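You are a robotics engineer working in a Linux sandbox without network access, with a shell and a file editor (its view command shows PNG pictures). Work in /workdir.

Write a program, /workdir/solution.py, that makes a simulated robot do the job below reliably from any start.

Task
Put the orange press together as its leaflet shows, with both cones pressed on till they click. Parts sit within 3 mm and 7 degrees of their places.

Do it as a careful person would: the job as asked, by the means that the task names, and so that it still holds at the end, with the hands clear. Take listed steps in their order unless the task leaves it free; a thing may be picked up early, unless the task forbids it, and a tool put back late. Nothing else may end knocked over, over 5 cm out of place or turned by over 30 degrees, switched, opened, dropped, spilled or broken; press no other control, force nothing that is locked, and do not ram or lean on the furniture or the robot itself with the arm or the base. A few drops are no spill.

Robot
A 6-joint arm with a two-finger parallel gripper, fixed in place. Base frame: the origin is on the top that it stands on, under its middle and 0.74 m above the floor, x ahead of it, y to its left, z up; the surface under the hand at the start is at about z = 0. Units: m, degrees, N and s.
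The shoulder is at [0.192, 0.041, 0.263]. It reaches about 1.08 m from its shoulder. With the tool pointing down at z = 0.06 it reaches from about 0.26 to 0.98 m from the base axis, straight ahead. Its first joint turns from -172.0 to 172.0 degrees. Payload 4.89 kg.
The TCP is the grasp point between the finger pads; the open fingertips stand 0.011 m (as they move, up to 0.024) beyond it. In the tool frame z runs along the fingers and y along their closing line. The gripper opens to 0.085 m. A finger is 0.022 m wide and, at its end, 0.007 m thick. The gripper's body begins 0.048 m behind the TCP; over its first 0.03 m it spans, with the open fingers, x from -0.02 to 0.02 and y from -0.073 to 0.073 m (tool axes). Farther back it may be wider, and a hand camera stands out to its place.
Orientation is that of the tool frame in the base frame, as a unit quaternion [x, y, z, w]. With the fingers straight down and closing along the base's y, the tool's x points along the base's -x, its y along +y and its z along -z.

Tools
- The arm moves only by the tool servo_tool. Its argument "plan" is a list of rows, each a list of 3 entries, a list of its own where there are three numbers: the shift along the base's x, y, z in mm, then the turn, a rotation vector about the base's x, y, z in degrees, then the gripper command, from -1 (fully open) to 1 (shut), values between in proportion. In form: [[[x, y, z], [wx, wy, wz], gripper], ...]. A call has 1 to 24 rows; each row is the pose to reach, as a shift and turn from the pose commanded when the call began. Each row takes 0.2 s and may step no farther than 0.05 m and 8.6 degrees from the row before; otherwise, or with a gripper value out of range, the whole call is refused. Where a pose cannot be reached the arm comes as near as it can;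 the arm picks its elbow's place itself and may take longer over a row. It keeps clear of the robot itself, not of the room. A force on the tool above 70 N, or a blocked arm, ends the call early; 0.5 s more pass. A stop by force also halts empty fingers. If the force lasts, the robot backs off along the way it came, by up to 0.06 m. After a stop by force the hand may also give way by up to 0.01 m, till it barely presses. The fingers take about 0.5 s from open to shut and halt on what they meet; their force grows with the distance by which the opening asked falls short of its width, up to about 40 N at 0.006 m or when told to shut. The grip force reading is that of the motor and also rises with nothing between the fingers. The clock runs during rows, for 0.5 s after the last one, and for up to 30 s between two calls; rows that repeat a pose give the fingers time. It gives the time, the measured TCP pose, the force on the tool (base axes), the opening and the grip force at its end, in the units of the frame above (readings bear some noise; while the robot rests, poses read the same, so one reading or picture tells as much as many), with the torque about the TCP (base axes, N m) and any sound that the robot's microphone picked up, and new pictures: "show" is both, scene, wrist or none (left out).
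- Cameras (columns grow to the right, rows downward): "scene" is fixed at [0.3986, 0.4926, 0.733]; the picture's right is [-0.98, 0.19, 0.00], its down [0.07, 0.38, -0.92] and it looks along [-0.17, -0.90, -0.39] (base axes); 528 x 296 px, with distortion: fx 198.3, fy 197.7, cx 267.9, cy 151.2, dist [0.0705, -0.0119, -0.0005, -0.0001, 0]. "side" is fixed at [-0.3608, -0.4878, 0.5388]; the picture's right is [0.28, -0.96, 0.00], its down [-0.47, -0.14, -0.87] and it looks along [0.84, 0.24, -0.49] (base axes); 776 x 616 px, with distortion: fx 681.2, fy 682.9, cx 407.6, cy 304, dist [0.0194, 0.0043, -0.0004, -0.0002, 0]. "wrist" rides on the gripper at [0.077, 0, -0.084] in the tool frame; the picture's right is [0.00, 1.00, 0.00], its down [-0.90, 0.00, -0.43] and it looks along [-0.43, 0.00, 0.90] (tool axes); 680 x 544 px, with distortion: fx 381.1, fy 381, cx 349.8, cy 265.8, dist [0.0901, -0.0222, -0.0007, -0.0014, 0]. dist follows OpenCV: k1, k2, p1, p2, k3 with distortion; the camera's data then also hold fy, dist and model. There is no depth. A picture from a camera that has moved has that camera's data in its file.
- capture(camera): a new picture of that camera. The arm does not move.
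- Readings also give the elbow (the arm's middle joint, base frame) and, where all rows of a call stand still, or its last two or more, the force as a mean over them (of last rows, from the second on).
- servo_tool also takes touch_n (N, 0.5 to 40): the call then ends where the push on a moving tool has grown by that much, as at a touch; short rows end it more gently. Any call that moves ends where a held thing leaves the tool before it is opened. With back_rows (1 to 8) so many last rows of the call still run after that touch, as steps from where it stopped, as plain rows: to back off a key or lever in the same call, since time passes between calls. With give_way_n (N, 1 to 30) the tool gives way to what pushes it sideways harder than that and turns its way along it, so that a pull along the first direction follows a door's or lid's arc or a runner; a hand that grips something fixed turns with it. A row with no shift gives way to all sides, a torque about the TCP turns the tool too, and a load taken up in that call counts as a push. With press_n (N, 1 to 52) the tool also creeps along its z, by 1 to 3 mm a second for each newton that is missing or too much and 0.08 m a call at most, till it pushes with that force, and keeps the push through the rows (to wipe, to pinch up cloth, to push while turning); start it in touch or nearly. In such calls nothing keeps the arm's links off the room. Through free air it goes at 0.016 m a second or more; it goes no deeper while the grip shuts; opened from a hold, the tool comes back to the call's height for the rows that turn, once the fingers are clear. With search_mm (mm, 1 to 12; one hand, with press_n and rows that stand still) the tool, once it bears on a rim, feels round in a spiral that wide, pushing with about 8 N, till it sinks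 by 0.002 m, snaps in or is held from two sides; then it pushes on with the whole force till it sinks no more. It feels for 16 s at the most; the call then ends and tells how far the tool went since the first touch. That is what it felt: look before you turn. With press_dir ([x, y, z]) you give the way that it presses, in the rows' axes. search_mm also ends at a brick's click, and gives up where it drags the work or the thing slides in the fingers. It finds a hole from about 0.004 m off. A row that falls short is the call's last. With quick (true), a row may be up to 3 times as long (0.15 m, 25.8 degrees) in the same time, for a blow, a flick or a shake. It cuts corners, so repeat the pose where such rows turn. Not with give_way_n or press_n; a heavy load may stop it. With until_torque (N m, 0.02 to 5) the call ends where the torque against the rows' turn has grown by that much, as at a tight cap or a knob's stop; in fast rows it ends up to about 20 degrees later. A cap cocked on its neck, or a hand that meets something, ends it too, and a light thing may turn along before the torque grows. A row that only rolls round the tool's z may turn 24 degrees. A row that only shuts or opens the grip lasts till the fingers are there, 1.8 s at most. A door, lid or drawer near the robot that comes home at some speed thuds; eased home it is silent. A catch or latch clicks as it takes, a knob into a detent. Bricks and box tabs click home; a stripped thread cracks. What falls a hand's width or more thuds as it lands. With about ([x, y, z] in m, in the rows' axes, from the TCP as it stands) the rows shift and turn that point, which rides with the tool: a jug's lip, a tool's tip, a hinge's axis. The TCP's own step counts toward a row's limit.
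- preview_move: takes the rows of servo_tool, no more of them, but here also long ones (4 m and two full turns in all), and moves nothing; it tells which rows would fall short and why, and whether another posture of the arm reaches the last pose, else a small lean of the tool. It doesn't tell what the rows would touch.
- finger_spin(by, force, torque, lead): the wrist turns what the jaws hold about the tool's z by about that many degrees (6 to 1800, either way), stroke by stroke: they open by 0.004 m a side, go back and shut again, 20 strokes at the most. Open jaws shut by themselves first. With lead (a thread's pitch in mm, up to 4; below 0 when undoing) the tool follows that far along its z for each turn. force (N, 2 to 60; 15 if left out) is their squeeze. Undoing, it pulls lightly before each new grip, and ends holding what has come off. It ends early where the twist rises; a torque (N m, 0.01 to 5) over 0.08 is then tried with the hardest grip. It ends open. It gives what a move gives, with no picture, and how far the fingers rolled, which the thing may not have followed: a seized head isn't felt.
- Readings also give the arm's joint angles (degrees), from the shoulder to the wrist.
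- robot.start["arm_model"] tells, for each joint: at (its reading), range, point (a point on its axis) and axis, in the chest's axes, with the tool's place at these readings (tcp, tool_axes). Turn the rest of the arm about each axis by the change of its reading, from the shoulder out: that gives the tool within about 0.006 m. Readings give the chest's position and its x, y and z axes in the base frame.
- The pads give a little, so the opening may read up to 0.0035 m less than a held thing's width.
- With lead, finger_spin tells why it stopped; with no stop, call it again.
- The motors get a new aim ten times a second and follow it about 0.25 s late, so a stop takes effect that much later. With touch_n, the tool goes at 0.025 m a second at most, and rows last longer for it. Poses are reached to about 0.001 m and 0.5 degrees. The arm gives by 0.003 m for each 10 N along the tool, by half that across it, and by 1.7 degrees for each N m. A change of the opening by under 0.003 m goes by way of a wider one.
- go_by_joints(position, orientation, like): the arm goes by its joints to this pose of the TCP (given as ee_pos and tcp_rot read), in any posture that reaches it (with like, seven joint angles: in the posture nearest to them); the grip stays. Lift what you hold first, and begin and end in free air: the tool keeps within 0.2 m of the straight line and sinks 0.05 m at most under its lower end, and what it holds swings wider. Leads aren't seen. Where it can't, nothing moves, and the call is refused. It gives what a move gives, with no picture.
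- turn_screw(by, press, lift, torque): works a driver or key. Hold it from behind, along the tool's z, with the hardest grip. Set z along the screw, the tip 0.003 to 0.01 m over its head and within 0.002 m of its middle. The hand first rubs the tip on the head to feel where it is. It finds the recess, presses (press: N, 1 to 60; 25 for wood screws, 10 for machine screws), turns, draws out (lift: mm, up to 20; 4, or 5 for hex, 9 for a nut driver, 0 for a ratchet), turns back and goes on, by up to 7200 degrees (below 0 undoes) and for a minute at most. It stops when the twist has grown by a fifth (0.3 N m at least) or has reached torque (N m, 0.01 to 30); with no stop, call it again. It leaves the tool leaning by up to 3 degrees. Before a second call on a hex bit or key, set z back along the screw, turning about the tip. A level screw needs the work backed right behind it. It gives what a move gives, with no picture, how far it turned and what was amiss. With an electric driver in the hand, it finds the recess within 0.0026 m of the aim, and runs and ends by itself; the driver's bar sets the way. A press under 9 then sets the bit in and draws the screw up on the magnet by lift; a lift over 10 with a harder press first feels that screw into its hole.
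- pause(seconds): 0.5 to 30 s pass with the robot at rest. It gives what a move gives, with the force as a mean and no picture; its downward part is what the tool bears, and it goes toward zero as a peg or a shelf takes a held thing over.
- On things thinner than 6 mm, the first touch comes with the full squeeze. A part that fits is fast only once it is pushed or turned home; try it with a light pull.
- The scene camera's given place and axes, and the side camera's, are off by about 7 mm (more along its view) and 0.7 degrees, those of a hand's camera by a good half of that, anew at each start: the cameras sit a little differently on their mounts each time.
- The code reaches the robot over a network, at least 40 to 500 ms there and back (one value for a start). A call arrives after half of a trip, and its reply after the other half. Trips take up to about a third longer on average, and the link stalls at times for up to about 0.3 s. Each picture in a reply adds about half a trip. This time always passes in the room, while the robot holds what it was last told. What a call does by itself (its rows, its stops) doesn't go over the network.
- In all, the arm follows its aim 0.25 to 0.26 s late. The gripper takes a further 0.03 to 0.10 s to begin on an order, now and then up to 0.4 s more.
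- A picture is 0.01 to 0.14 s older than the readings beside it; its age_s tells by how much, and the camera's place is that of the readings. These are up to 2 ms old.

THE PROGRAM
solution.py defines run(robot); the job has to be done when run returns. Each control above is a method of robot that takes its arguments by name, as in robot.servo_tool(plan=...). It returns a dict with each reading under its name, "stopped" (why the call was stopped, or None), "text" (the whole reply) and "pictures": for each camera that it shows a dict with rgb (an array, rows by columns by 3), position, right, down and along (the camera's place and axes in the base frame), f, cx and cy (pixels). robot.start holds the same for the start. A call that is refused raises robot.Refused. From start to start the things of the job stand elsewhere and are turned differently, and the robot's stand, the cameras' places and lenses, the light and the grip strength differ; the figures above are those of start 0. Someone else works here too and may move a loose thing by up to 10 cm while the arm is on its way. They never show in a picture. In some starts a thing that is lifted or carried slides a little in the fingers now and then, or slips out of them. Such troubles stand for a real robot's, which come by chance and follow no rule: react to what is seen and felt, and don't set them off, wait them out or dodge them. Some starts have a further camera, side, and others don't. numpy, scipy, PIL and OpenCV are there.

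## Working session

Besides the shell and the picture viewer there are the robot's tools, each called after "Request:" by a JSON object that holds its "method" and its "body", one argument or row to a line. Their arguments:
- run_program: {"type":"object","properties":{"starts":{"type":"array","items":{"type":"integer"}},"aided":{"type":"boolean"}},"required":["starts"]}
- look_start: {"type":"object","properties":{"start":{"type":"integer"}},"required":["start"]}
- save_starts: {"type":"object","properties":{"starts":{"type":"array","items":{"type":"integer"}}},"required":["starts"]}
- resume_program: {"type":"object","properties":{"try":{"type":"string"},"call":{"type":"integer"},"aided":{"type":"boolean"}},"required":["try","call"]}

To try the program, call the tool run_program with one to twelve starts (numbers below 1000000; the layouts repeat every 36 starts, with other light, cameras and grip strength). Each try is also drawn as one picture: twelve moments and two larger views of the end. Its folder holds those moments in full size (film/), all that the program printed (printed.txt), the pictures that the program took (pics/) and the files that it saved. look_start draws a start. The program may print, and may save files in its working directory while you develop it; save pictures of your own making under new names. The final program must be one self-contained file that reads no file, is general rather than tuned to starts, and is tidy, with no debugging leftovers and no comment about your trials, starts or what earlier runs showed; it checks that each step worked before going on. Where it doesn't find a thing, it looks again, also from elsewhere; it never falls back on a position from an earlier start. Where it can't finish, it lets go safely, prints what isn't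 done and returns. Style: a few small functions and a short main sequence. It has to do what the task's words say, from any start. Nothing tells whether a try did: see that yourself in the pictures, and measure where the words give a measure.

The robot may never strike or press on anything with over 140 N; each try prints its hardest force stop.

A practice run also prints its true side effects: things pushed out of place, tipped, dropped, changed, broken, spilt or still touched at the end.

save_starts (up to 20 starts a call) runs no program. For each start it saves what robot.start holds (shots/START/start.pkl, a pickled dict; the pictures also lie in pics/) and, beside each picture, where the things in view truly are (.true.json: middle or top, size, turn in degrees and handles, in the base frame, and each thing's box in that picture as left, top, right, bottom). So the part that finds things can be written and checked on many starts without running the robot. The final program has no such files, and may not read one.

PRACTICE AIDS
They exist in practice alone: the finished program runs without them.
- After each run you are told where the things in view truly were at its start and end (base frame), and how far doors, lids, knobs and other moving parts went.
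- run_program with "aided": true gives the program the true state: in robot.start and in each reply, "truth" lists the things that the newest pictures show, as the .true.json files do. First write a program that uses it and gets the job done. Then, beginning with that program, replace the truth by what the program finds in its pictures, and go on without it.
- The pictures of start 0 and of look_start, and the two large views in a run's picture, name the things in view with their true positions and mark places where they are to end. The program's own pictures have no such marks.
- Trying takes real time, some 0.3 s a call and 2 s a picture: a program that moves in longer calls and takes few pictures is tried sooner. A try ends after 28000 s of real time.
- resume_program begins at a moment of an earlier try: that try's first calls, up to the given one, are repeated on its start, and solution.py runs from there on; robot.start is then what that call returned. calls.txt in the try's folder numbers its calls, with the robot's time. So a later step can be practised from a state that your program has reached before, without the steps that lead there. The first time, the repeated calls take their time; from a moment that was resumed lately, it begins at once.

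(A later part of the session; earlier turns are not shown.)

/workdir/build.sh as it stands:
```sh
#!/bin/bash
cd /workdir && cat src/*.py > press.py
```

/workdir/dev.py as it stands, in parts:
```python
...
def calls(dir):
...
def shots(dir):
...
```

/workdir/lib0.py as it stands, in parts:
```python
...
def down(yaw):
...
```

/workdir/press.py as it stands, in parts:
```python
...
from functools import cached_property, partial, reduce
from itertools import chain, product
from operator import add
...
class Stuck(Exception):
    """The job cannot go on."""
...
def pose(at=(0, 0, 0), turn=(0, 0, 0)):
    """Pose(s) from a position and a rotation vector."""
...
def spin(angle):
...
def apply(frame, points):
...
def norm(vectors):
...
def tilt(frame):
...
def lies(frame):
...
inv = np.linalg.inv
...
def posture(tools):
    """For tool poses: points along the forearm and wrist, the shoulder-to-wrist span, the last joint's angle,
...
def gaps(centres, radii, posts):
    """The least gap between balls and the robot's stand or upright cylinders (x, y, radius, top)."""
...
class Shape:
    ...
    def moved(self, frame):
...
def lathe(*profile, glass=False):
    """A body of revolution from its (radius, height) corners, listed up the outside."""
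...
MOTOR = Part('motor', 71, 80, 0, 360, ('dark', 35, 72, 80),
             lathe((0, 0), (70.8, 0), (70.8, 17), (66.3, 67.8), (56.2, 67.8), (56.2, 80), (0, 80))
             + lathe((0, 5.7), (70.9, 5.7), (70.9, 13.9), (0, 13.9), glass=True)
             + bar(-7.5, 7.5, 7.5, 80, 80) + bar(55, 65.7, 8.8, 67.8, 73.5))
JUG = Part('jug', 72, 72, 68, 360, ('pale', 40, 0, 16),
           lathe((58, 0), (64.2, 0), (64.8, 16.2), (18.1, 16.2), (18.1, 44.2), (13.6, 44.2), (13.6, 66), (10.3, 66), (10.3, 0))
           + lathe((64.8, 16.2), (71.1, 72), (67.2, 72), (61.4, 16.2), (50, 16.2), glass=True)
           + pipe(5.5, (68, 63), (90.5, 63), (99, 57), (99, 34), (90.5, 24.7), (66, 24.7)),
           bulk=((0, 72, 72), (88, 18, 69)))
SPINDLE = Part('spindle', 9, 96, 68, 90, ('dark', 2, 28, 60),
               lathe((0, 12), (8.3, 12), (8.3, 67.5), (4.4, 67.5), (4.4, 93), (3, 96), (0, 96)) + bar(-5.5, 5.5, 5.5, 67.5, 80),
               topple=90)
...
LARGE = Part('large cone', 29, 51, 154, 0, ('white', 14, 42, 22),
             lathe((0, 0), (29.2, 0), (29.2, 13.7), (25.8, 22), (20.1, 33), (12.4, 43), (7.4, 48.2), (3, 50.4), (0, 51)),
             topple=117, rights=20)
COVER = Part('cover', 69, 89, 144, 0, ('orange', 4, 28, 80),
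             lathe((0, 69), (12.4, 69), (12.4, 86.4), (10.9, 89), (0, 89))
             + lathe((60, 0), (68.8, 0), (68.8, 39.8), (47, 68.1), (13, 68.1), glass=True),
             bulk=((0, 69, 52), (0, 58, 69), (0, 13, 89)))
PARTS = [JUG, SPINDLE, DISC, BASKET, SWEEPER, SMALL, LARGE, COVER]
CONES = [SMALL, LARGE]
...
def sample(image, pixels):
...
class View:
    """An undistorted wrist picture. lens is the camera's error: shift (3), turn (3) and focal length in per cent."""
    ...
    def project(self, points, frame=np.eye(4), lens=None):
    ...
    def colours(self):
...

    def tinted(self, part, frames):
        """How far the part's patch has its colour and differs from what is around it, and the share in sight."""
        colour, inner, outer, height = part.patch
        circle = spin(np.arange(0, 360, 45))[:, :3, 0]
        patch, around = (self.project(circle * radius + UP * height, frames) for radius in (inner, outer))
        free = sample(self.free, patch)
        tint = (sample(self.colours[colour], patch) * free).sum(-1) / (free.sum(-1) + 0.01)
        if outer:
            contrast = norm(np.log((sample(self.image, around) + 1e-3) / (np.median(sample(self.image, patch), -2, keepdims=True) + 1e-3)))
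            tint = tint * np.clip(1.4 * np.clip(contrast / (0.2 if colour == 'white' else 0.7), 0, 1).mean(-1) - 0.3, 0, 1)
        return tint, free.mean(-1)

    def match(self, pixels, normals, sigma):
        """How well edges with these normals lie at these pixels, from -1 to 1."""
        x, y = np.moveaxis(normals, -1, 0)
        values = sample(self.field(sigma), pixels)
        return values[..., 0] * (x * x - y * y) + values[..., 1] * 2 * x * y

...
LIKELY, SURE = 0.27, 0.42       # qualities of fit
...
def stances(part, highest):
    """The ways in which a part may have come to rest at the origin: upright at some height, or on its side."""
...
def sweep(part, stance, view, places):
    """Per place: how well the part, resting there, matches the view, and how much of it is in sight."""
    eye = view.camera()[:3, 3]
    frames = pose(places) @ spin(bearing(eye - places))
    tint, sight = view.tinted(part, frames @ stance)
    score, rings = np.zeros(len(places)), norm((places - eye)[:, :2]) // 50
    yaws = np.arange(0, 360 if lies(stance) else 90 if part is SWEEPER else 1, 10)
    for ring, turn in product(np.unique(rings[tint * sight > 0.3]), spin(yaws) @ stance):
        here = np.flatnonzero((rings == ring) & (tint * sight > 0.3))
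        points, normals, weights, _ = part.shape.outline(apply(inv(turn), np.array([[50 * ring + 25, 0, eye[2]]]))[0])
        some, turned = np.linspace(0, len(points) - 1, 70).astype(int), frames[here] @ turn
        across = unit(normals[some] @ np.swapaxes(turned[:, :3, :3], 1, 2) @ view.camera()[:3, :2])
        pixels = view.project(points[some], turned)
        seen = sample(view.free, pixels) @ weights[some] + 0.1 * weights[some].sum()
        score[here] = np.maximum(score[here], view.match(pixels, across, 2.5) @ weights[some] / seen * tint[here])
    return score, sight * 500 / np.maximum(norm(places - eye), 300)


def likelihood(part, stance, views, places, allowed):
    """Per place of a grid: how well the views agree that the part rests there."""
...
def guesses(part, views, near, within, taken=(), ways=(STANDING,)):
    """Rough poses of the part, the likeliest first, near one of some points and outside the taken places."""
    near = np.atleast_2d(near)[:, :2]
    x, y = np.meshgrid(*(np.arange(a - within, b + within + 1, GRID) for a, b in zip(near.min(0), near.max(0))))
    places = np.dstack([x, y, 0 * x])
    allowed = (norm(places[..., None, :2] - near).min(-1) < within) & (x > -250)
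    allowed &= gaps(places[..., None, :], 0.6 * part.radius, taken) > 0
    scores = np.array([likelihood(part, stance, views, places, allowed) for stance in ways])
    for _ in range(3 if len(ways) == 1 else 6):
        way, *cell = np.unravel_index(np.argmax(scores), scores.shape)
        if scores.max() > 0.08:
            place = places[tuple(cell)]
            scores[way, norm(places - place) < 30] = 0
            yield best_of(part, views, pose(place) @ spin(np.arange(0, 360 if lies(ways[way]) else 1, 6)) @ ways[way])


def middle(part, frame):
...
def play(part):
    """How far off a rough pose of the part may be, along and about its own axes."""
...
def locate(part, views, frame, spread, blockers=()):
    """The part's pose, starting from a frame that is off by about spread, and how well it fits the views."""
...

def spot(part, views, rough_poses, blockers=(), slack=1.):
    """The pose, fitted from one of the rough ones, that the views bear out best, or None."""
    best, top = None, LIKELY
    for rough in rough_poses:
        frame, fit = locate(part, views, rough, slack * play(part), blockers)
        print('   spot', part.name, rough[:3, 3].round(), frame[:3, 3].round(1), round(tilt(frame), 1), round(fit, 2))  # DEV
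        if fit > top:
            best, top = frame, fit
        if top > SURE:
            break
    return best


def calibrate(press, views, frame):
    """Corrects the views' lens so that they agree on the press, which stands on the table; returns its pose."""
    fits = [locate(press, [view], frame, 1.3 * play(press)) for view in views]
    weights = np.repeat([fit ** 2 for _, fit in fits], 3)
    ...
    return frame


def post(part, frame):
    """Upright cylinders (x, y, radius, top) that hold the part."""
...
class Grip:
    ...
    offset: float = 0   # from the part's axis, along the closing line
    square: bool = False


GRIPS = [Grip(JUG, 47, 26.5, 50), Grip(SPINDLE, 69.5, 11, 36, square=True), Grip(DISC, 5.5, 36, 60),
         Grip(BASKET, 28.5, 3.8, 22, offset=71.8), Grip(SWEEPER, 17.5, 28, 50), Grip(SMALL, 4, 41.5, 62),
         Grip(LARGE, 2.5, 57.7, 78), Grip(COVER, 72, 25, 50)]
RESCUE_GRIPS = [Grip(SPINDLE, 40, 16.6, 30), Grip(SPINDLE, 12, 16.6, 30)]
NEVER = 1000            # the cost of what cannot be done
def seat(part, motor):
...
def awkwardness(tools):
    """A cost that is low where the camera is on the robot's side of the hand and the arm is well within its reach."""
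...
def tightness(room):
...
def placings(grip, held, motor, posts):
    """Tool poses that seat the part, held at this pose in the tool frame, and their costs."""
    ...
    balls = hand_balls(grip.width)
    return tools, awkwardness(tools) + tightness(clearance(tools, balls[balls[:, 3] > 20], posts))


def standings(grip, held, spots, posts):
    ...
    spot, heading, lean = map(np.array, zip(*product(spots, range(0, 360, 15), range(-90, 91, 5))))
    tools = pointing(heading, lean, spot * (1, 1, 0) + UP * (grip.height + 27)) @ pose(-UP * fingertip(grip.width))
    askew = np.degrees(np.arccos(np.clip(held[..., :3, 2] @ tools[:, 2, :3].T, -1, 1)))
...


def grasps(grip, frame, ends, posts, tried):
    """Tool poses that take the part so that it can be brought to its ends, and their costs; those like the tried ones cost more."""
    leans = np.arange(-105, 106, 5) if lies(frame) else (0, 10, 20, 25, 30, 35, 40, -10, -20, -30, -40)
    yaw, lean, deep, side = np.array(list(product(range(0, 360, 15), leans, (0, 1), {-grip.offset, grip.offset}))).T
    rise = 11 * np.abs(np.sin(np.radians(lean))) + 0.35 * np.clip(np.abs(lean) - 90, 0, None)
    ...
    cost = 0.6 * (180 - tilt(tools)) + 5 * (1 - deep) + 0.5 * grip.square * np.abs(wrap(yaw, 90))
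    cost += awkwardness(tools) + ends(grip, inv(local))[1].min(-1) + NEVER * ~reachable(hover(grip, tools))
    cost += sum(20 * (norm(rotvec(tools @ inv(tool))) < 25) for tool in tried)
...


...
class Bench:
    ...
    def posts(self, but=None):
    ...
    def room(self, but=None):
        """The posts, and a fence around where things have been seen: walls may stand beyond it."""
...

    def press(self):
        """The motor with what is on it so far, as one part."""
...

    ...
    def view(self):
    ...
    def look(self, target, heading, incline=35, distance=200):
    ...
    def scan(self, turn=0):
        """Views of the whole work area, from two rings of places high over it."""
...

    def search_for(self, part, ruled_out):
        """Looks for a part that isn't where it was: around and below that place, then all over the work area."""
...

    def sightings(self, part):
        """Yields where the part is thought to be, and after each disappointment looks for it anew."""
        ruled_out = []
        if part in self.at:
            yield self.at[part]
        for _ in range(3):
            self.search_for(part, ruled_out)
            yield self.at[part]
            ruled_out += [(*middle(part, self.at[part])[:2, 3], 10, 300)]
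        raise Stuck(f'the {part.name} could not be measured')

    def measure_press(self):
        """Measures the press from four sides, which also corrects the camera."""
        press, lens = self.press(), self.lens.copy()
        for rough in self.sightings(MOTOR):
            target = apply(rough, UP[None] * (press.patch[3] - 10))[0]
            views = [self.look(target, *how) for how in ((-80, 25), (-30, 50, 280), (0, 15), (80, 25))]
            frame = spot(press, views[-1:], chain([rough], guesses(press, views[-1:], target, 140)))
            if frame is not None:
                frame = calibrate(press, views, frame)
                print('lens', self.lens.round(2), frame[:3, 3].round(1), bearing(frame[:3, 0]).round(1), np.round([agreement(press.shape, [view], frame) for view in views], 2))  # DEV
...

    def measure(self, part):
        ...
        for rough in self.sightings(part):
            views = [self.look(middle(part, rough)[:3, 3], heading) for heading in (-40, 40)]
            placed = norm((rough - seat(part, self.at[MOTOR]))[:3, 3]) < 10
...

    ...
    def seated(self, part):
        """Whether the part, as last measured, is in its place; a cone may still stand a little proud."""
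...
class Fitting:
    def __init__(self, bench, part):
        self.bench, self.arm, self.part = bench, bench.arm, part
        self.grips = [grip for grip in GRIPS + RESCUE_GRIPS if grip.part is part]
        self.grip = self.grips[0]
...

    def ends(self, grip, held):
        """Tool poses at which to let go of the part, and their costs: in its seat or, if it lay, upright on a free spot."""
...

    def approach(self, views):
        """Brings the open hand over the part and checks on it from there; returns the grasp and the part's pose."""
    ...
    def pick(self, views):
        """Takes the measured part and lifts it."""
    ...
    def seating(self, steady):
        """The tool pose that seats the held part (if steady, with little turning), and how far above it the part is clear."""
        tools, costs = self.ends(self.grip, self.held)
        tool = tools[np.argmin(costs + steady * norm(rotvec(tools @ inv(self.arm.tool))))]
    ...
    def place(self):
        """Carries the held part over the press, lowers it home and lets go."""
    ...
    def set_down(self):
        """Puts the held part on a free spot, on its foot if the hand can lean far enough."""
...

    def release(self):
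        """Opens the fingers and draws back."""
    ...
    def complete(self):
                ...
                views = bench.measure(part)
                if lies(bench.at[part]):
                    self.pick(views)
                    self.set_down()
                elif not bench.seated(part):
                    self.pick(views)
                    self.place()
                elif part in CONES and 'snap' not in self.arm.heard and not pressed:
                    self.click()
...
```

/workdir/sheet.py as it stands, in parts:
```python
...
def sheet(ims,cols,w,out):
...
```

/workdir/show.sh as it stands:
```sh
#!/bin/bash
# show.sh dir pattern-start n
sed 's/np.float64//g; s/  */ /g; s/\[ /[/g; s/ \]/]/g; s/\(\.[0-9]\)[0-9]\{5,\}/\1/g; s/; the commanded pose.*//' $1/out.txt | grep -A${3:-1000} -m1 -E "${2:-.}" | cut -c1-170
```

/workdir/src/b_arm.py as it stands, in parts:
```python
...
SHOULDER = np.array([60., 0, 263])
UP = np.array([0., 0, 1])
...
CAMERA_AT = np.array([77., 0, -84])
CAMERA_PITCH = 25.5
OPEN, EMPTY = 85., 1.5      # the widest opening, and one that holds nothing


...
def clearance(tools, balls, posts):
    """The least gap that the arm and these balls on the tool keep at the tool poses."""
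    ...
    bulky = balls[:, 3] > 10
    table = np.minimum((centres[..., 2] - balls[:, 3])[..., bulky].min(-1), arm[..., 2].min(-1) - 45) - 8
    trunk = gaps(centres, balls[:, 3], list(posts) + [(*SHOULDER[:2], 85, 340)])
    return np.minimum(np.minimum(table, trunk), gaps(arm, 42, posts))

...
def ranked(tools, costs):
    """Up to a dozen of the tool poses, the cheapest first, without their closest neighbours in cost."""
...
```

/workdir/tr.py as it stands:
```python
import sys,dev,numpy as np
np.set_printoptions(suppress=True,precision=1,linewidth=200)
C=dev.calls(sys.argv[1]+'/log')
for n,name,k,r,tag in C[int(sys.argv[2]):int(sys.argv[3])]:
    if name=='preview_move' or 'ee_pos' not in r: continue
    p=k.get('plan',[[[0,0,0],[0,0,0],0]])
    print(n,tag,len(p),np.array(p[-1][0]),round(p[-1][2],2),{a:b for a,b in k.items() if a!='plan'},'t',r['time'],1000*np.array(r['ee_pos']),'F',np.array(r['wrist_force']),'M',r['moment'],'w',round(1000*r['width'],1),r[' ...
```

```bash
cd /workdir && python3 - <<'E'
import dev,numpy as np,press
from press import *
np.set_printoptions(suppress=True,precision=0,linewidth=200)
C=dev.calls('runs/023_start39/log')
def tool(r): return pose(1000*np.array(r['ee_pos']),Rotation.from_quat(r['tcp_rot']).as_rotvec(degrees=True))
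motor=pose((535,-232,0),(0,0,175)); posts=post(MOTOR,motor)+post(JUG,seat(JUG,motor))
print(np.array(posts))
for n,name,k,r,tag in C:
    if r.get('stopped') and 'blocked' in r['stopped']:
        t=tool(r); P=posture(t)[0]
        print(n,r['joint angles'],1000*np.array(r['elbow']),t[:3,3],'lean',180-tilt(t),r['wrist_force'],r['stopped'][:70]); print(P[[0,6,7,8,9,10,11]].tolist().__repr__()[:0],P[[0,7,8,9,10,11]].round().tolist()); print([round(float(gaps(p[None],42,posts))) for p in P])
C=dev.calls('runs/023_start38/log')
for n,name,k,r,tag in C:
    if r.get('stopped') and 'left' in r['stopped']: print(n)
E
python3 tr.py runs/023_start38 84 100 | cut -c1-190; ls runs/023_start39/film
```

```text
[[ 535. -232.   71.   80.]
 [ 535. -232.   72.  140.]
 [ 447. -224.   18.  137.]]
148 [-35.6, 48.9, 0.0, 98.0, 164.9, 122.7, -125.6] [ 325. -180.  544.] [ 624. -400.   50.] lean 36.832026617223335 [0.1, 0.7, 0.8] stopped in row 2: the arm was blocked (forearm on something outside); 
 [[321.0, -186.0, 542.0], [473.0, -294.0, 255.0], [495.0, -310.0, 214.0], [534.0, -255.0, 214.0], [572.0, -202.0, 214.0], [650.0, -257.0, 244.0]]
[379, 333, 288, 243, 200, 158, 115, 74, 33, 32, 32, 72]
167 [-35.3, 48.7, 0.0, 98.7, 166.9, 123.4, 55.3] [ 324. -180.  544.] [ 626. -400.   57.] lean 38.140673719870165 [-0.2, 0.1, -0.6] stopped in row 20: the arm was blocked (forearm on something outside);
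 [[321.0, -184.0, 544.0], [473.0, -291.0, 255.0], [494.0, -306.0, 214.0], [533.0, -251.0, 214.0], [571.0, -197.0, 214.0], [648.0, -252.0, 247.0]]
[380, 334, 289, 244, 201, 159, 116, 74, 33, 32, 32, 73]
118
84 spindle 1 [0. 0. 0.] 0.41 {} t 166.8 [ 416.6 -239.8  135. ] F [-0.7 -0.1  0.1] M [0.0, 0.01, -0.03] w 24.7 0.0  
85 spindle 7 [-19.3  -2.9  57.2] 0.41 {} t 168.8 [ 398.1 -243.3  192.5] F [-0.3  0.3 -0.1] M [-0.02, 0.02, 0.01] w 24.7 0.1  
86 spindle 1 [0. 0. 0.] 1.0 {} t 169.8 [ 397.9 -242.8  192.2] F [ 0.6 -0.3  0.6] M [0.04, 0.0, 0.0] w 0.2 35.7  
87 spindle 1 [0. 0. 0.] 0.15 {} t 170.8 [ 397.9 -242.8  192.1] F [ 0.3 -0.1 -0.8] M [-0.01, -0.03, -0.01] w 36.0 0.1  
88 spindle 6 [-19.3  -2.9  52.2] 0.15 {} t 172.5 [ 377.9 -245.3  244.2] F [ 0.4 -0.1 -0.1] M [-0.04, -0.03, 0.02] w 36.0 0.1  
90 spindle 14 [34.7 20.8 13. ] -1.0 {} t 176.3 [ 414.4 -224.7  258.5] F [0.3 0.2 0.1] M [-0.01, -0.01, 0.02] w 85.2 0.0  
91 spindle 2 [0. 0. 0.] -1.0 {'show': 'wrist'} t 177.2 [ 414.4 -224.7  258.5] F [-1.1 -0.2  0.5] M [0.03, 0.0, 0.03] w 85.2 0.0  
93 spindle 11 [-13.3 -16.9  -1.3] -1.0 {} t 180.3 [ 401.1 -241.9  256.1] F [0.8 0.1 0.9] M [-0.05, 0.03, -0.02] w 85.2 0.0  
94 spindle 2 [0. 0. 0.] -1.0 {'show': 'wrist'} t 181.3 [ 400.9 -241.8  256. ] F [ 0.2 -0.6 -1.2] M [0.02, 0.0, 0.0] w 85.2 0.0  
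96 spindle 11 [20.1 54.6  9.9] -1.0 {} t 185.2 [ 420.5 -187.2  266.1] F [-1.   0.4  0.4] M [0.01, -0.03, 0.0] w 85.2 0.1  
97 spindle 2 [0. 0. 0.] -1.0 {'show': 'wrist'} t 186.2 [ 420.6 -187.3  266.1] F [ 0.4  1.  -0.7] M [0.02, -0.01, 0.0] w 85.2 0.1  
99 spindle 11 [-35.2 -56.7  -0.2] -1.0 {} t 189.4 [ 385.4 -244.5  266.8] F [-0.2  0.1  0.5] M [-0.03, -0.02, -0.02] w 85.2 0.1  
00_0s.png
01_30s.png
02_60s.png
03_108s.png
04_143s.png
05_182s.png
06_244s.png
07_304s.png
08_379s.png
09_470s.png
10_585s.png
11_715s.png
```

```bash
cd /workdir && python3 tr.py runs/023_start38 108 120 | cut -c1-170;  python3 tr.py runs/023_start39 146 149 | cut -c1-170; python3 -c "
import cv2,sheet
sheet.sheet([cv2.imread('runs/023_start39/film/'+f) for f in ('07_304s.png','08_379s.png')],2,600,'a.png')"
```

```text
108 spindle 8 [-16.4 -40.9 -16.8] 0.29 {} t 208.9 [ 378.3 -279.8  107.9] F [-0.4  0.9  0.7] M [-0.02, 0.01, 0.0] w 30.3 0.0  
109 spindle 2 [0. 0. 0.] 0.29 {'show': 'wrist'} t 209.8 [ 378.2 -279.9  107.7] F [ 0.6  0.5 -0.4] M [0.02, 0.01, 0.02] w 30.3 0.0  
110 spindle 1 [ 2.9 -0.2 -0.9] 0.29 {} t 210.9 [ 381.8 -280.1  106.8] F [ 0.1 -0.5 -0.3] M [0.06, 0.0, 0.0] w 30.3 0.2  
111 spindle 1 [-0.8  0.   0. ] 0.29 {} t 211.6 [ 381.8 -279.7  106.8] F [-0.2 -0.5 -0.8] M [-0.03, 0.01, 0.02] w 30.3 0.1  
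112 spindle 1 [-0.8 -0.4  0. ] 0.29 {} t 212.4 [ 381.1 -280.3  106.8] F [ 0.9  0.1 -0.1] M [-0.01, 0.02, -0.03] w 30.3 0.0  
113 spindle 20 [  5.2  19.9 -44.5] 0.29 {'touch_n': 6} t 217.0 [ 387.1 -260.6   62. ] F [-0.5  0.1 -0.4] M [-0.02, 0.02, 0.01] w 30.3 0.0  
114 spindle 11 [  2.1  11.2 -24.2] 0.29 {'touch_n': 6} t 220.0 [ 389.3 -249.9   38.6] F [-0.5 -0.4  3.6] M [-0.02, 0.04, -0.02] w 30.3 0.0  
115 spindle 1 [0. 0. 0.] 1.0 {} t 221.0 [ 389.3 -249.7   38.9] F [-0.5  1.   3.6] M [0.02, 0.04, -0.02] w 16.8 43.4  
116 spindle 8 [ 0.  0. 45.] 1.0 {} t 223.1 [ 389.7 -249.7   82.9] F [-0.4 -0.3 -0.1] M [0.03, -0.04, -0.01] w 16.8 43.2  
118 spindle 20 [140.6  64.4 217.1] 1.0 {} t 227.8 [ 497.1 -205.8  300.4] F [-0.5 -0.2  0.1] M [-0.03, -0.04, 0.04] w 0.0 32.0 thud stopped in row 19: the held thing left 
119 spindle 1 [0. 0. 0.] 0.29 {} t 228.8 [ 497.3 -206.2  300.1] F [ 0.4  0.3 -0.3] M [0.02, 0.02, -0.03] w 30.2 0.0  
146 spindle 20 [ -4.9 -28.9 -39.6] 0.29 {'touch_n': 6} t 315.1 [ 625.9 -365.9   70.9] F [-0.1 -0.4  0.2] M [0.0, 0.03, -0.02] w 29.6 0.0  
147 spindle 20 [ -4.6 -28.6 -39.3] 0.29 {'touch_n': 6} t 319.9 [ 624.  -397.6   39. ] F [-0.3  0.   0.2] M [0.01, 0.03, 0.0] w 29.6 0.2  
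148 spindle 2 [ -3.2   0.2 -11.3] 0.29 {'touch_n': 6} t 322.1 [ 624.5 -399.8   50.5] F [0.1 0.7 0.8] M [-0.02, 0.0, -0.04] w 29.6 0.0  stopped in row 2: the arm was block
```

View /workdir/a.png

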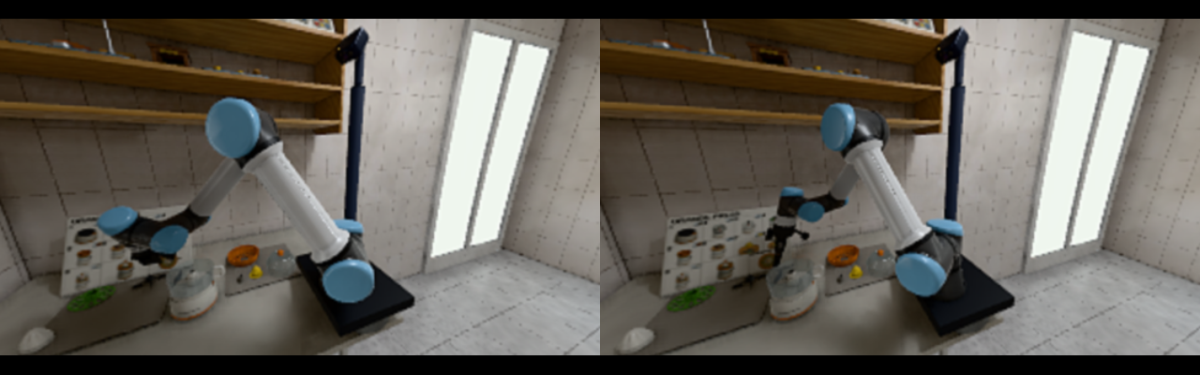

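```bash
cd /workdir && ./show.sh runs/023_start37 "== large" 60 | tail -n +11 | cut -c1-100; python3 - <<'E'
import dev,cv2,sheet
S=dev.shots('runs/023_start37/log'); S=[s for s in S if s['tag']=='large cone']
print([s['n'] for s in S][:16])
sheet.sheet([s['pictures']['wrist']['rgb'][:,:,::-1] for s in S[3:11]],4,400,'a.png')
E
```

```text
Trying again: the fingers are empty.
 spot large cone [645. -189. 118.] [633.5 -192.4 112.1] 81.8 0.03
 spot large cone [610. -169. 4.] [606.1 -170.6 11.8] 6.5 0.15
 spot large cone [601. -166. 37.] [596.4 -162.5 35.8] 125.1 0.28
 spot large cone [605. -164. 18.] [603.3 -166.4 22.2] 5.9 0.18
 spot large cone [590. -169. 60.] [603. -166.2 23.2] 6.4 0.18
 spot large cone [600. -169. 32.] [603.2 -166.3 22.3] 6.3 0.18
 spot large cone [565. -239. 88.] [568.5 -240.4 96.6] 13.4 0.19
 spot large cone [596. -162. 36.] [596.6 -162.9 36.] 125.2 0.17
 spot large cone [561. -307. 37.] [572. -320.6 24.] 113.7 0.25
 spot large cone [583. -257. 37.] [583.3 -256.4 41.5] 124.6 0.13
 spot large cone [516. -302. 4.] [537.1 -295.8 8.8] 8.0 0.42
 spot large cone [537. -296. 9.] [551.5 -304.3 7.9] 16.3 0.41
 measured [551.5 -304.3 7.9] 16.3 0.8 [0.24 0.36]
 grasp 2.5 285 25 1 cost 58.4
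 hover 0.13
Trying again: the large cone has moved.
 spot large cone [552. -304. 8.] [565.6 -303.8 12.4] 19.7 0.22
 spot large cone [402. -229. 4.] [396.5 -231.8 -4.6] 19.2 0.22
 spot large cone [501. -313. 37.] [499.5 -319. 54.1] 144.9 0.27
 spot large cone [544. -299. 37.] [559.8 -298.1 46.9] 112.5 0.17
 spot large cone [599. -172. 37.] [602.8 -169. 26.1] 135.5 0.19
 spot large cone [607. -174. 18.] [605.7 -169.7 16.7] 11.0 0.11
 spot large cone [567. -242. 37.] [560.2 -235.9 48.7] 121.1 0.19
 spot large cone [918. -481. 37.] [917.8 -478.4 39.8] 119.8 0.14
 spot large cone [897. -482. 37.] [891.1 -484.1 44.6] 119.5 0.16
 spot large cone [777. -487. 37.] [782.8 -479.6 47.2] 118.1 0.18
 spot large cone [402. -230. 4.] [399.2 -232.1 4.6] 9.1 0.2
 spot large cone [948. -484. 37.] [944.9 -486.5 31.1] 113.3 0.22
 spot large cone [462. -298. 37.] [462.7 -294.2 34.8] 112.3 0.11
 spot large cone [933. -481. 37.] [937.9 -482.8 36.2] 112.4 0.2
 spot large cone [839. -483. 37.] [851.8 -479.5 41.9] 102.8 0.18
 spot large cone [941. -486. 37.] [934.9 -485.3 46.2] 115.0 0.17
 spot large cone [868. -486. 37.] [865.8 -484.3 34.9] 106.8 0.17
 spot large cone [747. -478. 37.] [742.1 -479.4 45.7] 129.8 0.08
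 spot large cone [782. -485. 37.] [785.7 -480.6 37.3] 121.0 0.13
Stopped: the large cone was not found. Not in place: large cone, cover
real 1021 cpu 196
[443, 446, 449, 465, 468, 471, 474, 477, 480, 483, 486, 489, 492, 495, 500, 503]
```

View /workdir/a.png

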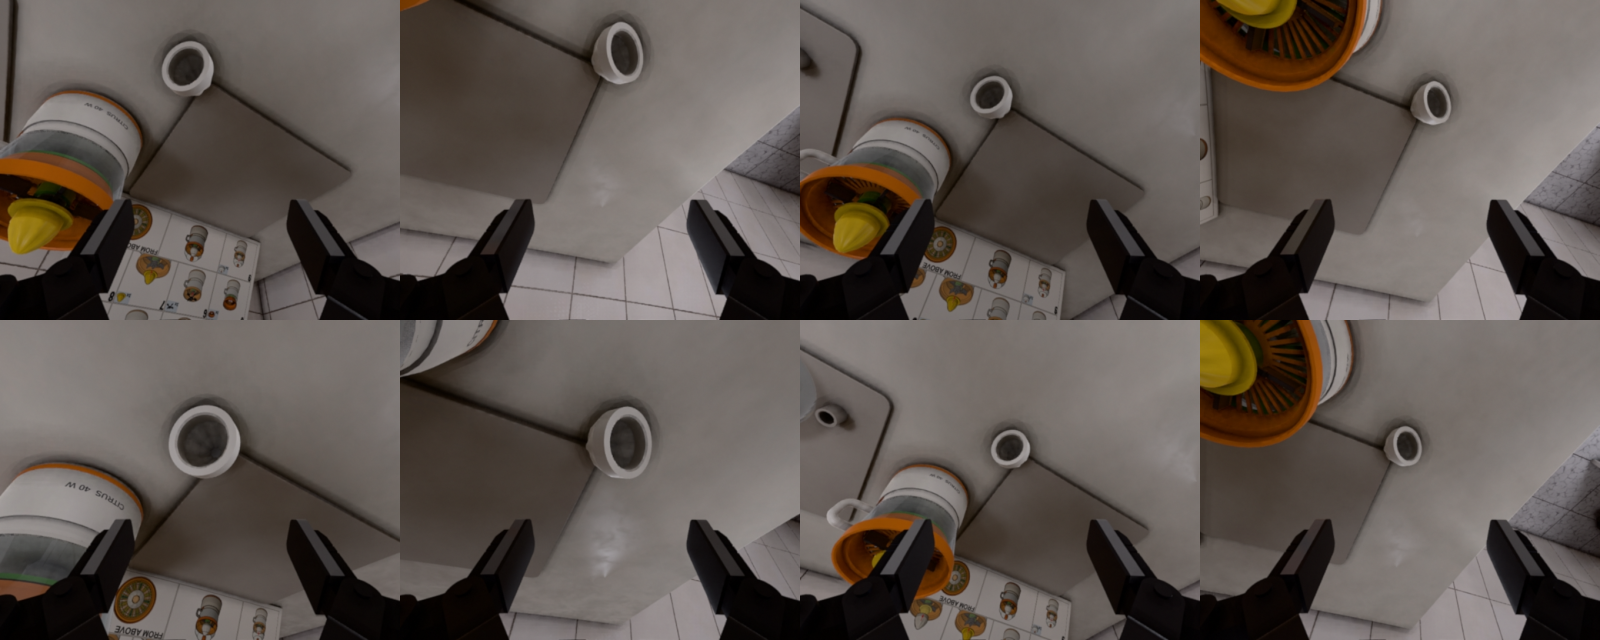

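```bash
cd /workdir && python3 - <<'E'
def sub(f,a,b,n=1):
    s=open(f).read(); assert s.count(a)==n,(f,a,s.count(a)); open(f,'w').write(s.replace(a,b))
def between(f,a,b,new):
    s=open(f).read(); i=s.index(a); j=s.index(b,i); open(f,'w').write(s[:i]+new+s[j:])
f='src/b_arm.py'
sub(f,"arm[..., 2].min(-1) - 45)","arm[..., 2].min(-1) - ARM_RADIUS)"); sub(f,"gaps(arm, 42, posts)","gaps(arm, ARM_RADIUS, posts)")
sub(f,"CAMERA_PITCH = 25.5\n","CAMERA_PITCH = 25.5\nARM_RADIUS = 60\n")
f='src/d_parts.py'
sub(f,"(3, 50.4), (0, 51)),\n","(3, 50.4), (0, 51))\n             + lathe((21.5, 5), (21.5, 0), (29, 0)),\n")
f='src/e_view.py'
between(f,"    def tinted(","    def match(",'''    def patch(self, frames, colour, inner, outer, height):
        """How far a ring on the frames has the colour and differs from a ring around it, and the share in sight."""
        circle = spin(np.arange(0, 360, 45))[:, :3, 0]
        patch, around = (self.project(circle * radius + UP * height, frames) for radius in (inner, outer))
        free = sample(self.free, patch)
        tint = (sample(self.colours[colour], patch) * free).sum(-1) / (free.sum(-1) + 0.01)
        if outer:
            contrast = norm(np.log((sample(self.image, around) + 1e-3) / (np.median(sample(self.image, patch), -2, keepdims=True) + 1e-3)))
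            tint = tint * np.clip(1.4 * np.clip(contrast / (0.2 if colour == 'white' else 0.7), 0, 1).mean(-1) - 0.3, 0, 1)
        return tint, free.mean(-1)

    def tinted(self, part, frames):
        """The same for the part's patch. A cone that lies may show only the rim of its hollow foot."""
        tint, sight = self.patch(frames, *part.patch)
        if part in CONES and lies(frames).all():
            tint = np.maximum(tint, self.patch(frames, part.patch[0], 25, part.patch[2], 0)[0])
        return tint, sight

''')
f='src/g_find.py'
sub(f,"    tint, sight = view.tinted(part, frames @ stance)\n","    tint, sight = view.tinted(part, frames @ stance)\n    if lies(stance):\n        tint = np.maximum(tint, view.tinted(part, frames @ spin(180) @ stance)[0])\n")
between(f,"    allowed = (norm(places","    for _ in range(3 if",'''    inside = (norm(places[..., None, :2] - near).min(-1) < within) & (x > -250)
    free = (gaps(places[..., None, :] + UP * stance[2, 3], 0.6 * part.radius, taken) > 0 for stance in ways)
    scores = np.array([likelihood(part, stance, views, places, inside & allowed) for stance, allowed in zip(ways, free)])
''')
between(f,"def spot(","def calibrate(",'''def spots(part, views, rough_poses, blockers=(), slack=1., least=LIKELY):
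    """Poses, fitted from the rough ones, that the views bear out: sure ones at once, then the rest, the best first."""
    likely = []
    for rough in rough_poses:
        frame, fit = locate(part, views, rough, slack * play(part), blockers)
        print('   spot', part.name, rough[:3, 3].round(), frame[:3, 3].round(1), round(tilt(frame), 1), round(fit, 2))  # DEV
        if fit > SURE:
            yield frame
        elif fit > least:
            likely.append((fit, frame))
    yield from (frame for _, frame in sorted(likely, key=lambda pair: -pair[0]))


def spot(*args):
    return next(spots(*args), None)


''')
f='src/h_grasp.py'
sub(f,"    square: bool = False\n","    square: bool = False\n    rescue: bool = False    # serves only to fetch a fallen part out into the open\n")
between(f,"RESCUE_GRIPS = ","NEVER = ","")
sub(f,"Grip(COVER, 72, 25, 50)]","Grip(COVER, 72, 25, 50),\n         Grip(SPINDLE, 40, 16.6, 30, rescue=True), Grip(SPINDLE, 12, 16.6, 30, rescue=True)]")
sub(f,"    return tools, awkwardness(tools) + tightness(clearance(tools, balls[balls[:, 3] > 20], posts))",
      "    room = clearance(tools, balls[balls[:, 3] > 20], posts)\n    return tools, np.clip(135 - tilt(tools), 0, None) + awkwardness(tools) + tightness(room) + NEVER * grip.rescue")
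sub(f,"leans, (0, 1), {","leans, (0.6 * grip.rescue, 1), {")
sub(f,"ends(grip, inv(local))[1].min(-1)","end_cost(grip, inv(local))")
sub(f,"def grasps(grip, frame, ends, posts, tried):","def grasps(grip, frame, end_cost, posts, tried):")
sub(f,"Tool poses that take the part so that it can be brought to its ends, and their costs; those like the tried ones cost more.","Tool poses that take the part so that it can be put down again, and their costs; those like the tried ones cost more.")
f='src/i_job.py'
between(f,"    def search_for(","    def measure_press(",'''    def sightings(self, part):
        """Yields where the part is thought to be and, as long as that disappoints, where else it is seen:
        around and below that place, then all over the work area."""
        model, blockers = (self.press(), []) if part is MOTOR else (part, [(self.press().shape, self.at[MOTOR])])
        solid, taken = ([], []) if part is MOTOR else ([(*self.at[MOTOR][:2, 3], MOTOR.radius, 45)], self.posts(but=part))
        if part in self.at:
            last = self.at[part][:3, 3]
            yield self.at[part]
            views = [self.look(last * (1, 1, 0) + 40 * UP, heading, 25, 330) for heading in (-40, 40)]
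            yield from spots(model, views, guesses(model, views, last, 220, solid, stances(model, last[2])), blockers, 1.4)
        for turn, within, least in ((15, 150, LIKELY), (-12, 350, 0.9 * SURE)):
            views = self.scan(turn)
            if part in self.stood:
                rough_poses = guesses(model, views, [*self.stood.values()], within, taken, stances(model, 0))
                yield from spots(model, views, rough_poses, blockers, least=least)
            else:
                yield from spots(model, views, guesses(model, views, SHOULDER, 1100, taken), blockers)
        raise Stuck(f'the {part.name} was not found')

''')
sub(f,'''            target = apply(rough,''','''            self.at[MOTOR] = rough
            target = apply(rough,''')
sub(f,'''            views = [self.look(middle(''','''            self.at[part] = rough
            views = [self.look(middle(''')
sub(f,"GRIPS + RESCUE_GRIPS","GRIPS")
between(f,"    def ends(","    def approach(",'''    def placings(self, grip, held):
        return placings(grip, held, self.bench.at[MOTOR], self.bench.posts(but=self.part))

    def standings(self, grip, held):
        return standings(grip, held, self.bench.free_spots(self.part), self.bench.room(but=self.part))

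    def end_cost(self, grip, held):
        """The least cost of seating the part or, if it lay, of setting it down."""
        ends = [self.placings] + [self.standings] * int(lies(self.origin))
        return np.min([end(grip, held)[1].min(-1) for end in ends], axis=0)

    def choose_grasps(self):
        """Settles on the grip that suits the part's pose best; returns tool poses for it."""
        options = [(grip, *grasps(grip, self.origin, self.end_cost, self.bench.room(but=self.part), self.tried))
                   for grip in self.grips if lies(self.origin) or not grip.rescue]
        self.grip, tools, costs = min(options, key=lambda option: option[2].min(initial=NEVER))
        return ranked(tools, costs)

''')
sub(f,"        tools, costs = self.ends(self.grip, self.held)","        tools, costs = self.placings(self.grip, self.held)")
sub(f,"self.ends(self.grip","self.standings(self.grip")
sub(f,'''    def press(self):''','''    def free_spots(self, part):
        """Places on the table, at and between those where things stood, that have room for the part."""
        places = np.array([(a + b) / 2 for a, b in combinations_with_replacement(self.stood.values(), 2)]) * (1, 1, 0)
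        return places[np.argsort(-gaps(places[:, None], 0, self.posts(but=part)))[:5]]

    def press(self):''')
between(f,"                if lies(bench.at[part]):","                elif part in CONES",'''                if not bench.seated(part):
                    self.pick(views)
                    self.put_down()
''')
sub(f,'''    def release(self):''','''    def put_down(self):
        if self.end_cost(self.grip, self.held) < self.placings(self.grip, self.held)[1].min():
            self.set_down()
        else:
            self.place()

    def release(self):''')
sub('src/a_head.py','import chain, product','import chain, combinations_with_replacement, product')
sub('src/h_grasp.py','spot * (1, 1, 0) + UP','spot + UP')
E
./build.sh; python3 - <<'E'
import dev,numpy as np,press,time
from press import *
np.set_printoptions(suppress=True,precision=1,linewidth=200)
def tool(r): return pose(1000*np.array(r['ee_pos']),Rotation.from_quat(r['tcp_rot']).as_rotvec(degrees=True))
import re
L=[l for l in open('runs/023_start37/out.txt') if l.startswith('lens')][0]; lens=np.array([float(x) for x in re.findall(r'-?\d+\.?\d*',L)[:7]])
S={s['n']:s for s in dev.shots('runs/023_start37/log')}
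V=lambda n:View(S[n]['pictures']['wrist'],tool(S[n]),1000*S[n]['width'],lens)
motor=pose((536,-343,0),(0,0,172)); shape=reduce(add,[p.shape.moved(pose(UP*p.seat)) for p in [MOTOR]+PARTS[:6]])
for ns in ((471,474),(483,486)):
    views=[V(n) for n in ns]; t=time.time()
    print(spot(LARGE,views,guesses(LARGE,views,np.array([645,-189,118.]),220,[(536,-343,71,45)],stances(LARGE,118)),[(shape,motor)],1.4)[:3,3],time.time()-t)
E
```

```text
   spot large cone [ 595. -161.   37.] [ 596.9 -162.7   35.6] 126.5 0.71
[ 596.9 -162.7   35.6] 6.260221719741821
   spot large cone [ 595. -161.   37.] [ 597.3 -162.5   35.5] 127.0 0.73
[ 597.3 -162.5   35.5] 6.362337589263916
```

```bash
cd /workdir && python3 - <<'E'
def sub(f,a,b,n=1):
    s=open(f).read(); assert s.count(a)==n,(f,a,s.count(a)); open(f,'w').write(s.replace(a,b))
f='src/i_job.py'
sub(f,'''    def free_spots(self, part):
        """Places on the table, at and between those where things stood, that have room for the part."""''','''    def free_spots(self, part, near):
        """The nearest places on the table, at and between those where things stood, that have room for the part."""''')
sub(f,"        return places[np.argsort(-gaps(places[:, None], 0, self.posts(but=part)))[:5]]","""        cramped = np.clip(70 - gaps(places[:, None], 0, self.posts(but=part)), 0, None)
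        return places[np.argsort(norm(places - near) + 20 * cramped)[:6]]""")
sub(f,"free_spots(self.part)","free_spots(self.part, self.origin[:3, 3])")
E
./build.sh; cat > faults.json <<'E'
{"37": {"large cone":["topple","topple","topple"]},
 "38": {"spindle":["topple","topple"],"large cone":["topple"]},
 "39": {"spindle":["topple","topple"],"small cone":["topple"]},
 "43": {"spindle":["topple","topple"],"small cone":["topple"],"large cone":["topple"]}}
E
```

```text
(no output)
```

Request:
{"method": "run_program", "body": {
  "starts": [37,38,39,43]
}}

```text
start 37: the program ran to its end; ended at 1040 s after 504 calls; force stops 0; side effects: none; picture: runs/024_start37/film.png
truly, at the start (base frame, m): press motor middle [0.536, -0.343, 0.04], turned 172.0 degrees; juice jug middle [0.772, -0.152, 0.042], turned -179.0 degrees; drive spindle middle [0.365, -0.267, 0.056], turned -179.0 degrees; pulp disc middle [0.925, -0.369, 0.019], turned -40.0 degrees; strainer basket middle [0.345, -0.533, 0.024], turned -84.0 degrees; pulp sweeper middle [0.737, -0.387, 0.021], turned 165.0 degrees; dust cover middle [0.271, -0.269, 0.053], turned 93.0 degrees; small cone middle [0.094, -0.512, 0.025], turned 158.0 degrees; large cone middle [0.931, -0.187, 0.034], turned -8.0 degrees; parts board middle [0.267, -0.353, 0.016], turned -179.0 degrees
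truly, at the end (base frame, m): press motor middle [0.536, -0.343, 0.04], turned 172.0 degrees; juice jug middle [0.519, -0.341, 0.104], turned 172.0 degrees; drive spindle middle [0.536, -0.343, 0.116], turned 172.0 degrees; pulp disc middle [0.537, -0.343, 0.123], turned -68.0 degrees; strainer basket middle [0.537, -0.343, 0.136], turned -61.0 degrees; pulp sweeper middle [0.537, -0.343, 0.137], turned 172.0 degrees; dust cover middle [0.537, -0.344, 0.188], turned 115.0 degrees; small cone middle [0.537, -0.343, 0.171], turned -114.0 degrees; large cone middle [0.537, -0.343, 0.179], turned 75.0 degrees; parts board middle [0.267, -0.353, 0.016], turned -179.0 degrees

start 38: the program ran to its end; ended at 505 s after 268 calls; force stops 0; side effects: none; picture: runs/024_start38/film.png
truly, at the start (base frame, m): press motor middle [0.534, -0.342, 0.04], turned -179.0 degrees; juice jug middle [0.539, -0.138, 0.036], turned 80.0 degrees; drive spindle middle [0.366, -0.266, 0.056], turned -180.0 degrees; pulp disc middle [0.875, -0.414, 0.019], turned 180.0 degrees; strainer basket middle [0.341, -0.417, 0.027], turned -180.0 degrees; pulp sweeper middle [0.758, -0.205, 0.021], turned -82.0 degrees; dust cover middle [0.325, -0.166, 0.05], turned 86.0 degrees; small cone middle [0.195, -0.49, 0.029], turned 17.0 degrees; large cone middle [0.928, -0.187, 0.032], turned -136.0 degrees; parts board middle [0.266, -0.351, 0.016], turned -180.0 degrees
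truly, at the end (base frame, m): press motor middle [0.534, -0.342, 0.04], turned -179.0 degrees; juice jug middle [0.516, -0.341, 0.104], turned -179.0 degrees; drive spindle middle [0.394, -0.215, 0.016], turned 130.0 degrees; pulp disc middle [0.875, -0.414, 0.019], turned 180.0 degrees; strainer basket middle [0.341, -0.417, 0.027], turned -180.0 degrees; pulp sweeper middle [0.758, -0.205, 0.021], turned -82.0 degrees; dust cover middle [0.324, -0.165, 0.05], turned 86.0 degrees; small cone middle [0.195, -0.49, 0.029], turned 17.0 degrees; large cone middle [0.928, -0.187, 0.032], turned -136.0 degrees; parts board middle [0.266, -0.351, 0.016], turned -180.0 degrees

start 39: the program ran to its end; ended at 1064 s after 475 calls; force stops 0; side effects: none; picture: runs/024_start39/film.png
truly, at the start (base frame, m): press motor middle [0.535, -0.232, 0.04], turned 175.0 degrees; juice jug middle [0.748, -0.249, 0.044], turned -159.0 degrees; drive spindle middle [0.378, -0.277, 0.056], turned 180.0 degrees; pulp disc middle [0.882, -0.417, 0.019], turned -179.0 degrees; strainer basket middle [0.352, -0.428, 0.027], turned 180.0 degrees; pulp sweeper middle [0.717, -0.425, 0.021], turned -159.0 degrees; dust cover middle [0.198, -0.291, 0.053], turned 180.0 degrees; small cone middle [0.312, -0.293, 0.029], turned 178.0 degrees; large cone middle [0.924, -0.252, 0.034], turned -6.0 degrees; parts board middle [0.79, -0.338, 0.004], turned -179.0 degrees; orange press leaflet middle [0.79, -0.58, 0.133], turned -179.0 degrees; parts board middle [0.277, -0.362, 0.016], turned 180.0 degrees
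truly, at the end (base frame, m): press motor middle [0.535, -0.232, 0.04], turned 175.0 degrees; juice jug middle [0.516, -0.23, 0.104], turned 174.0 degrees; drive spindle middle [0.535, -0.232, 0.116], turned -94.0 degrees; pulp disc middle [0.535, -0.231, 0.123], turned 174.0 degrees; strainer basket middle [0.535, -0.232, 0.136], turned -156.0 degrees; pulp sweeper middle [0.536, -0.232, 0.137], turned 176.0 degrees; dust cover middle [0.535, -0.231, 0.188], turned -156.0 degrees; small cone middle [0.535, -0.232, 0.171], turned 173.0 degrees; large cone middle [0.535, -0.232, 0.179], turned -10.0 degrees; parts board middle [0.277, -0.362, 0.016], turned 180.0 degrees

start 43: the program ran to its end; ended at 1498 s after 653 calls; force stops 0; side effects: none; picture: runs/024_start43/film.png
truly, at the start (base frame, m): press motor middle [0.483, -0.274, 0.04], turned 4.0 degrees; juice jug middle [0.69, -0.17, 0.043], turned -144.0 degrees; drive spindle middle [0.315, -0.269, 0.056], turned -179.0 degrees; pulp disc middle [0.905, -0.386, 0.017], turned 92.0 degrees; strainer basket middle [0.334, -0.537, 0.024], turned 4.0 degrees; pulp sweeper middle [0.66, -0.419, 0.021], turned -160.0 degrees; dust cover middle [0.136, -0.288, 0.053], turned -179.0 degrees; small cone middle [0.265, -0.414, 0.029], turned 91.0 degrees; large cone middle [0.853, -0.228, 0.034], turned -180.0 degrees; parts board middle [0.217, -0.356, 0.016], turned -179.0 degrees
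truly, at the end (base frame, m): press motor middle [0.483, -0.274, 0.04], turned 4.0 degrees; juice jug middle [0.502, -0.274, 0.104], turned 4.0 degrees; drive spindle middle [0.484, -0.275, 0.116], turned 94.0 degrees; pulp disc middle [0.484, -0.275, 0.123], turned 64.0 degrees; strainer basket middle [0.484, -0.275, 0.136], turned 38.0 degrees; pulp sweeper middle [0.484, -0.275, 0.137], turned -176.0 degrees; dust cover middle [0.484, -0.275, 0.188], turned -144.0 degrees; small cone middle [0.484, -0.275, 0.171], turned -155.0 degrees; large cone middle [0.484, -0.275, 0.179], turned -17.0 degrees; parts board middle [0.217, -0.356, 0.016], turned -179.0 degrees
```

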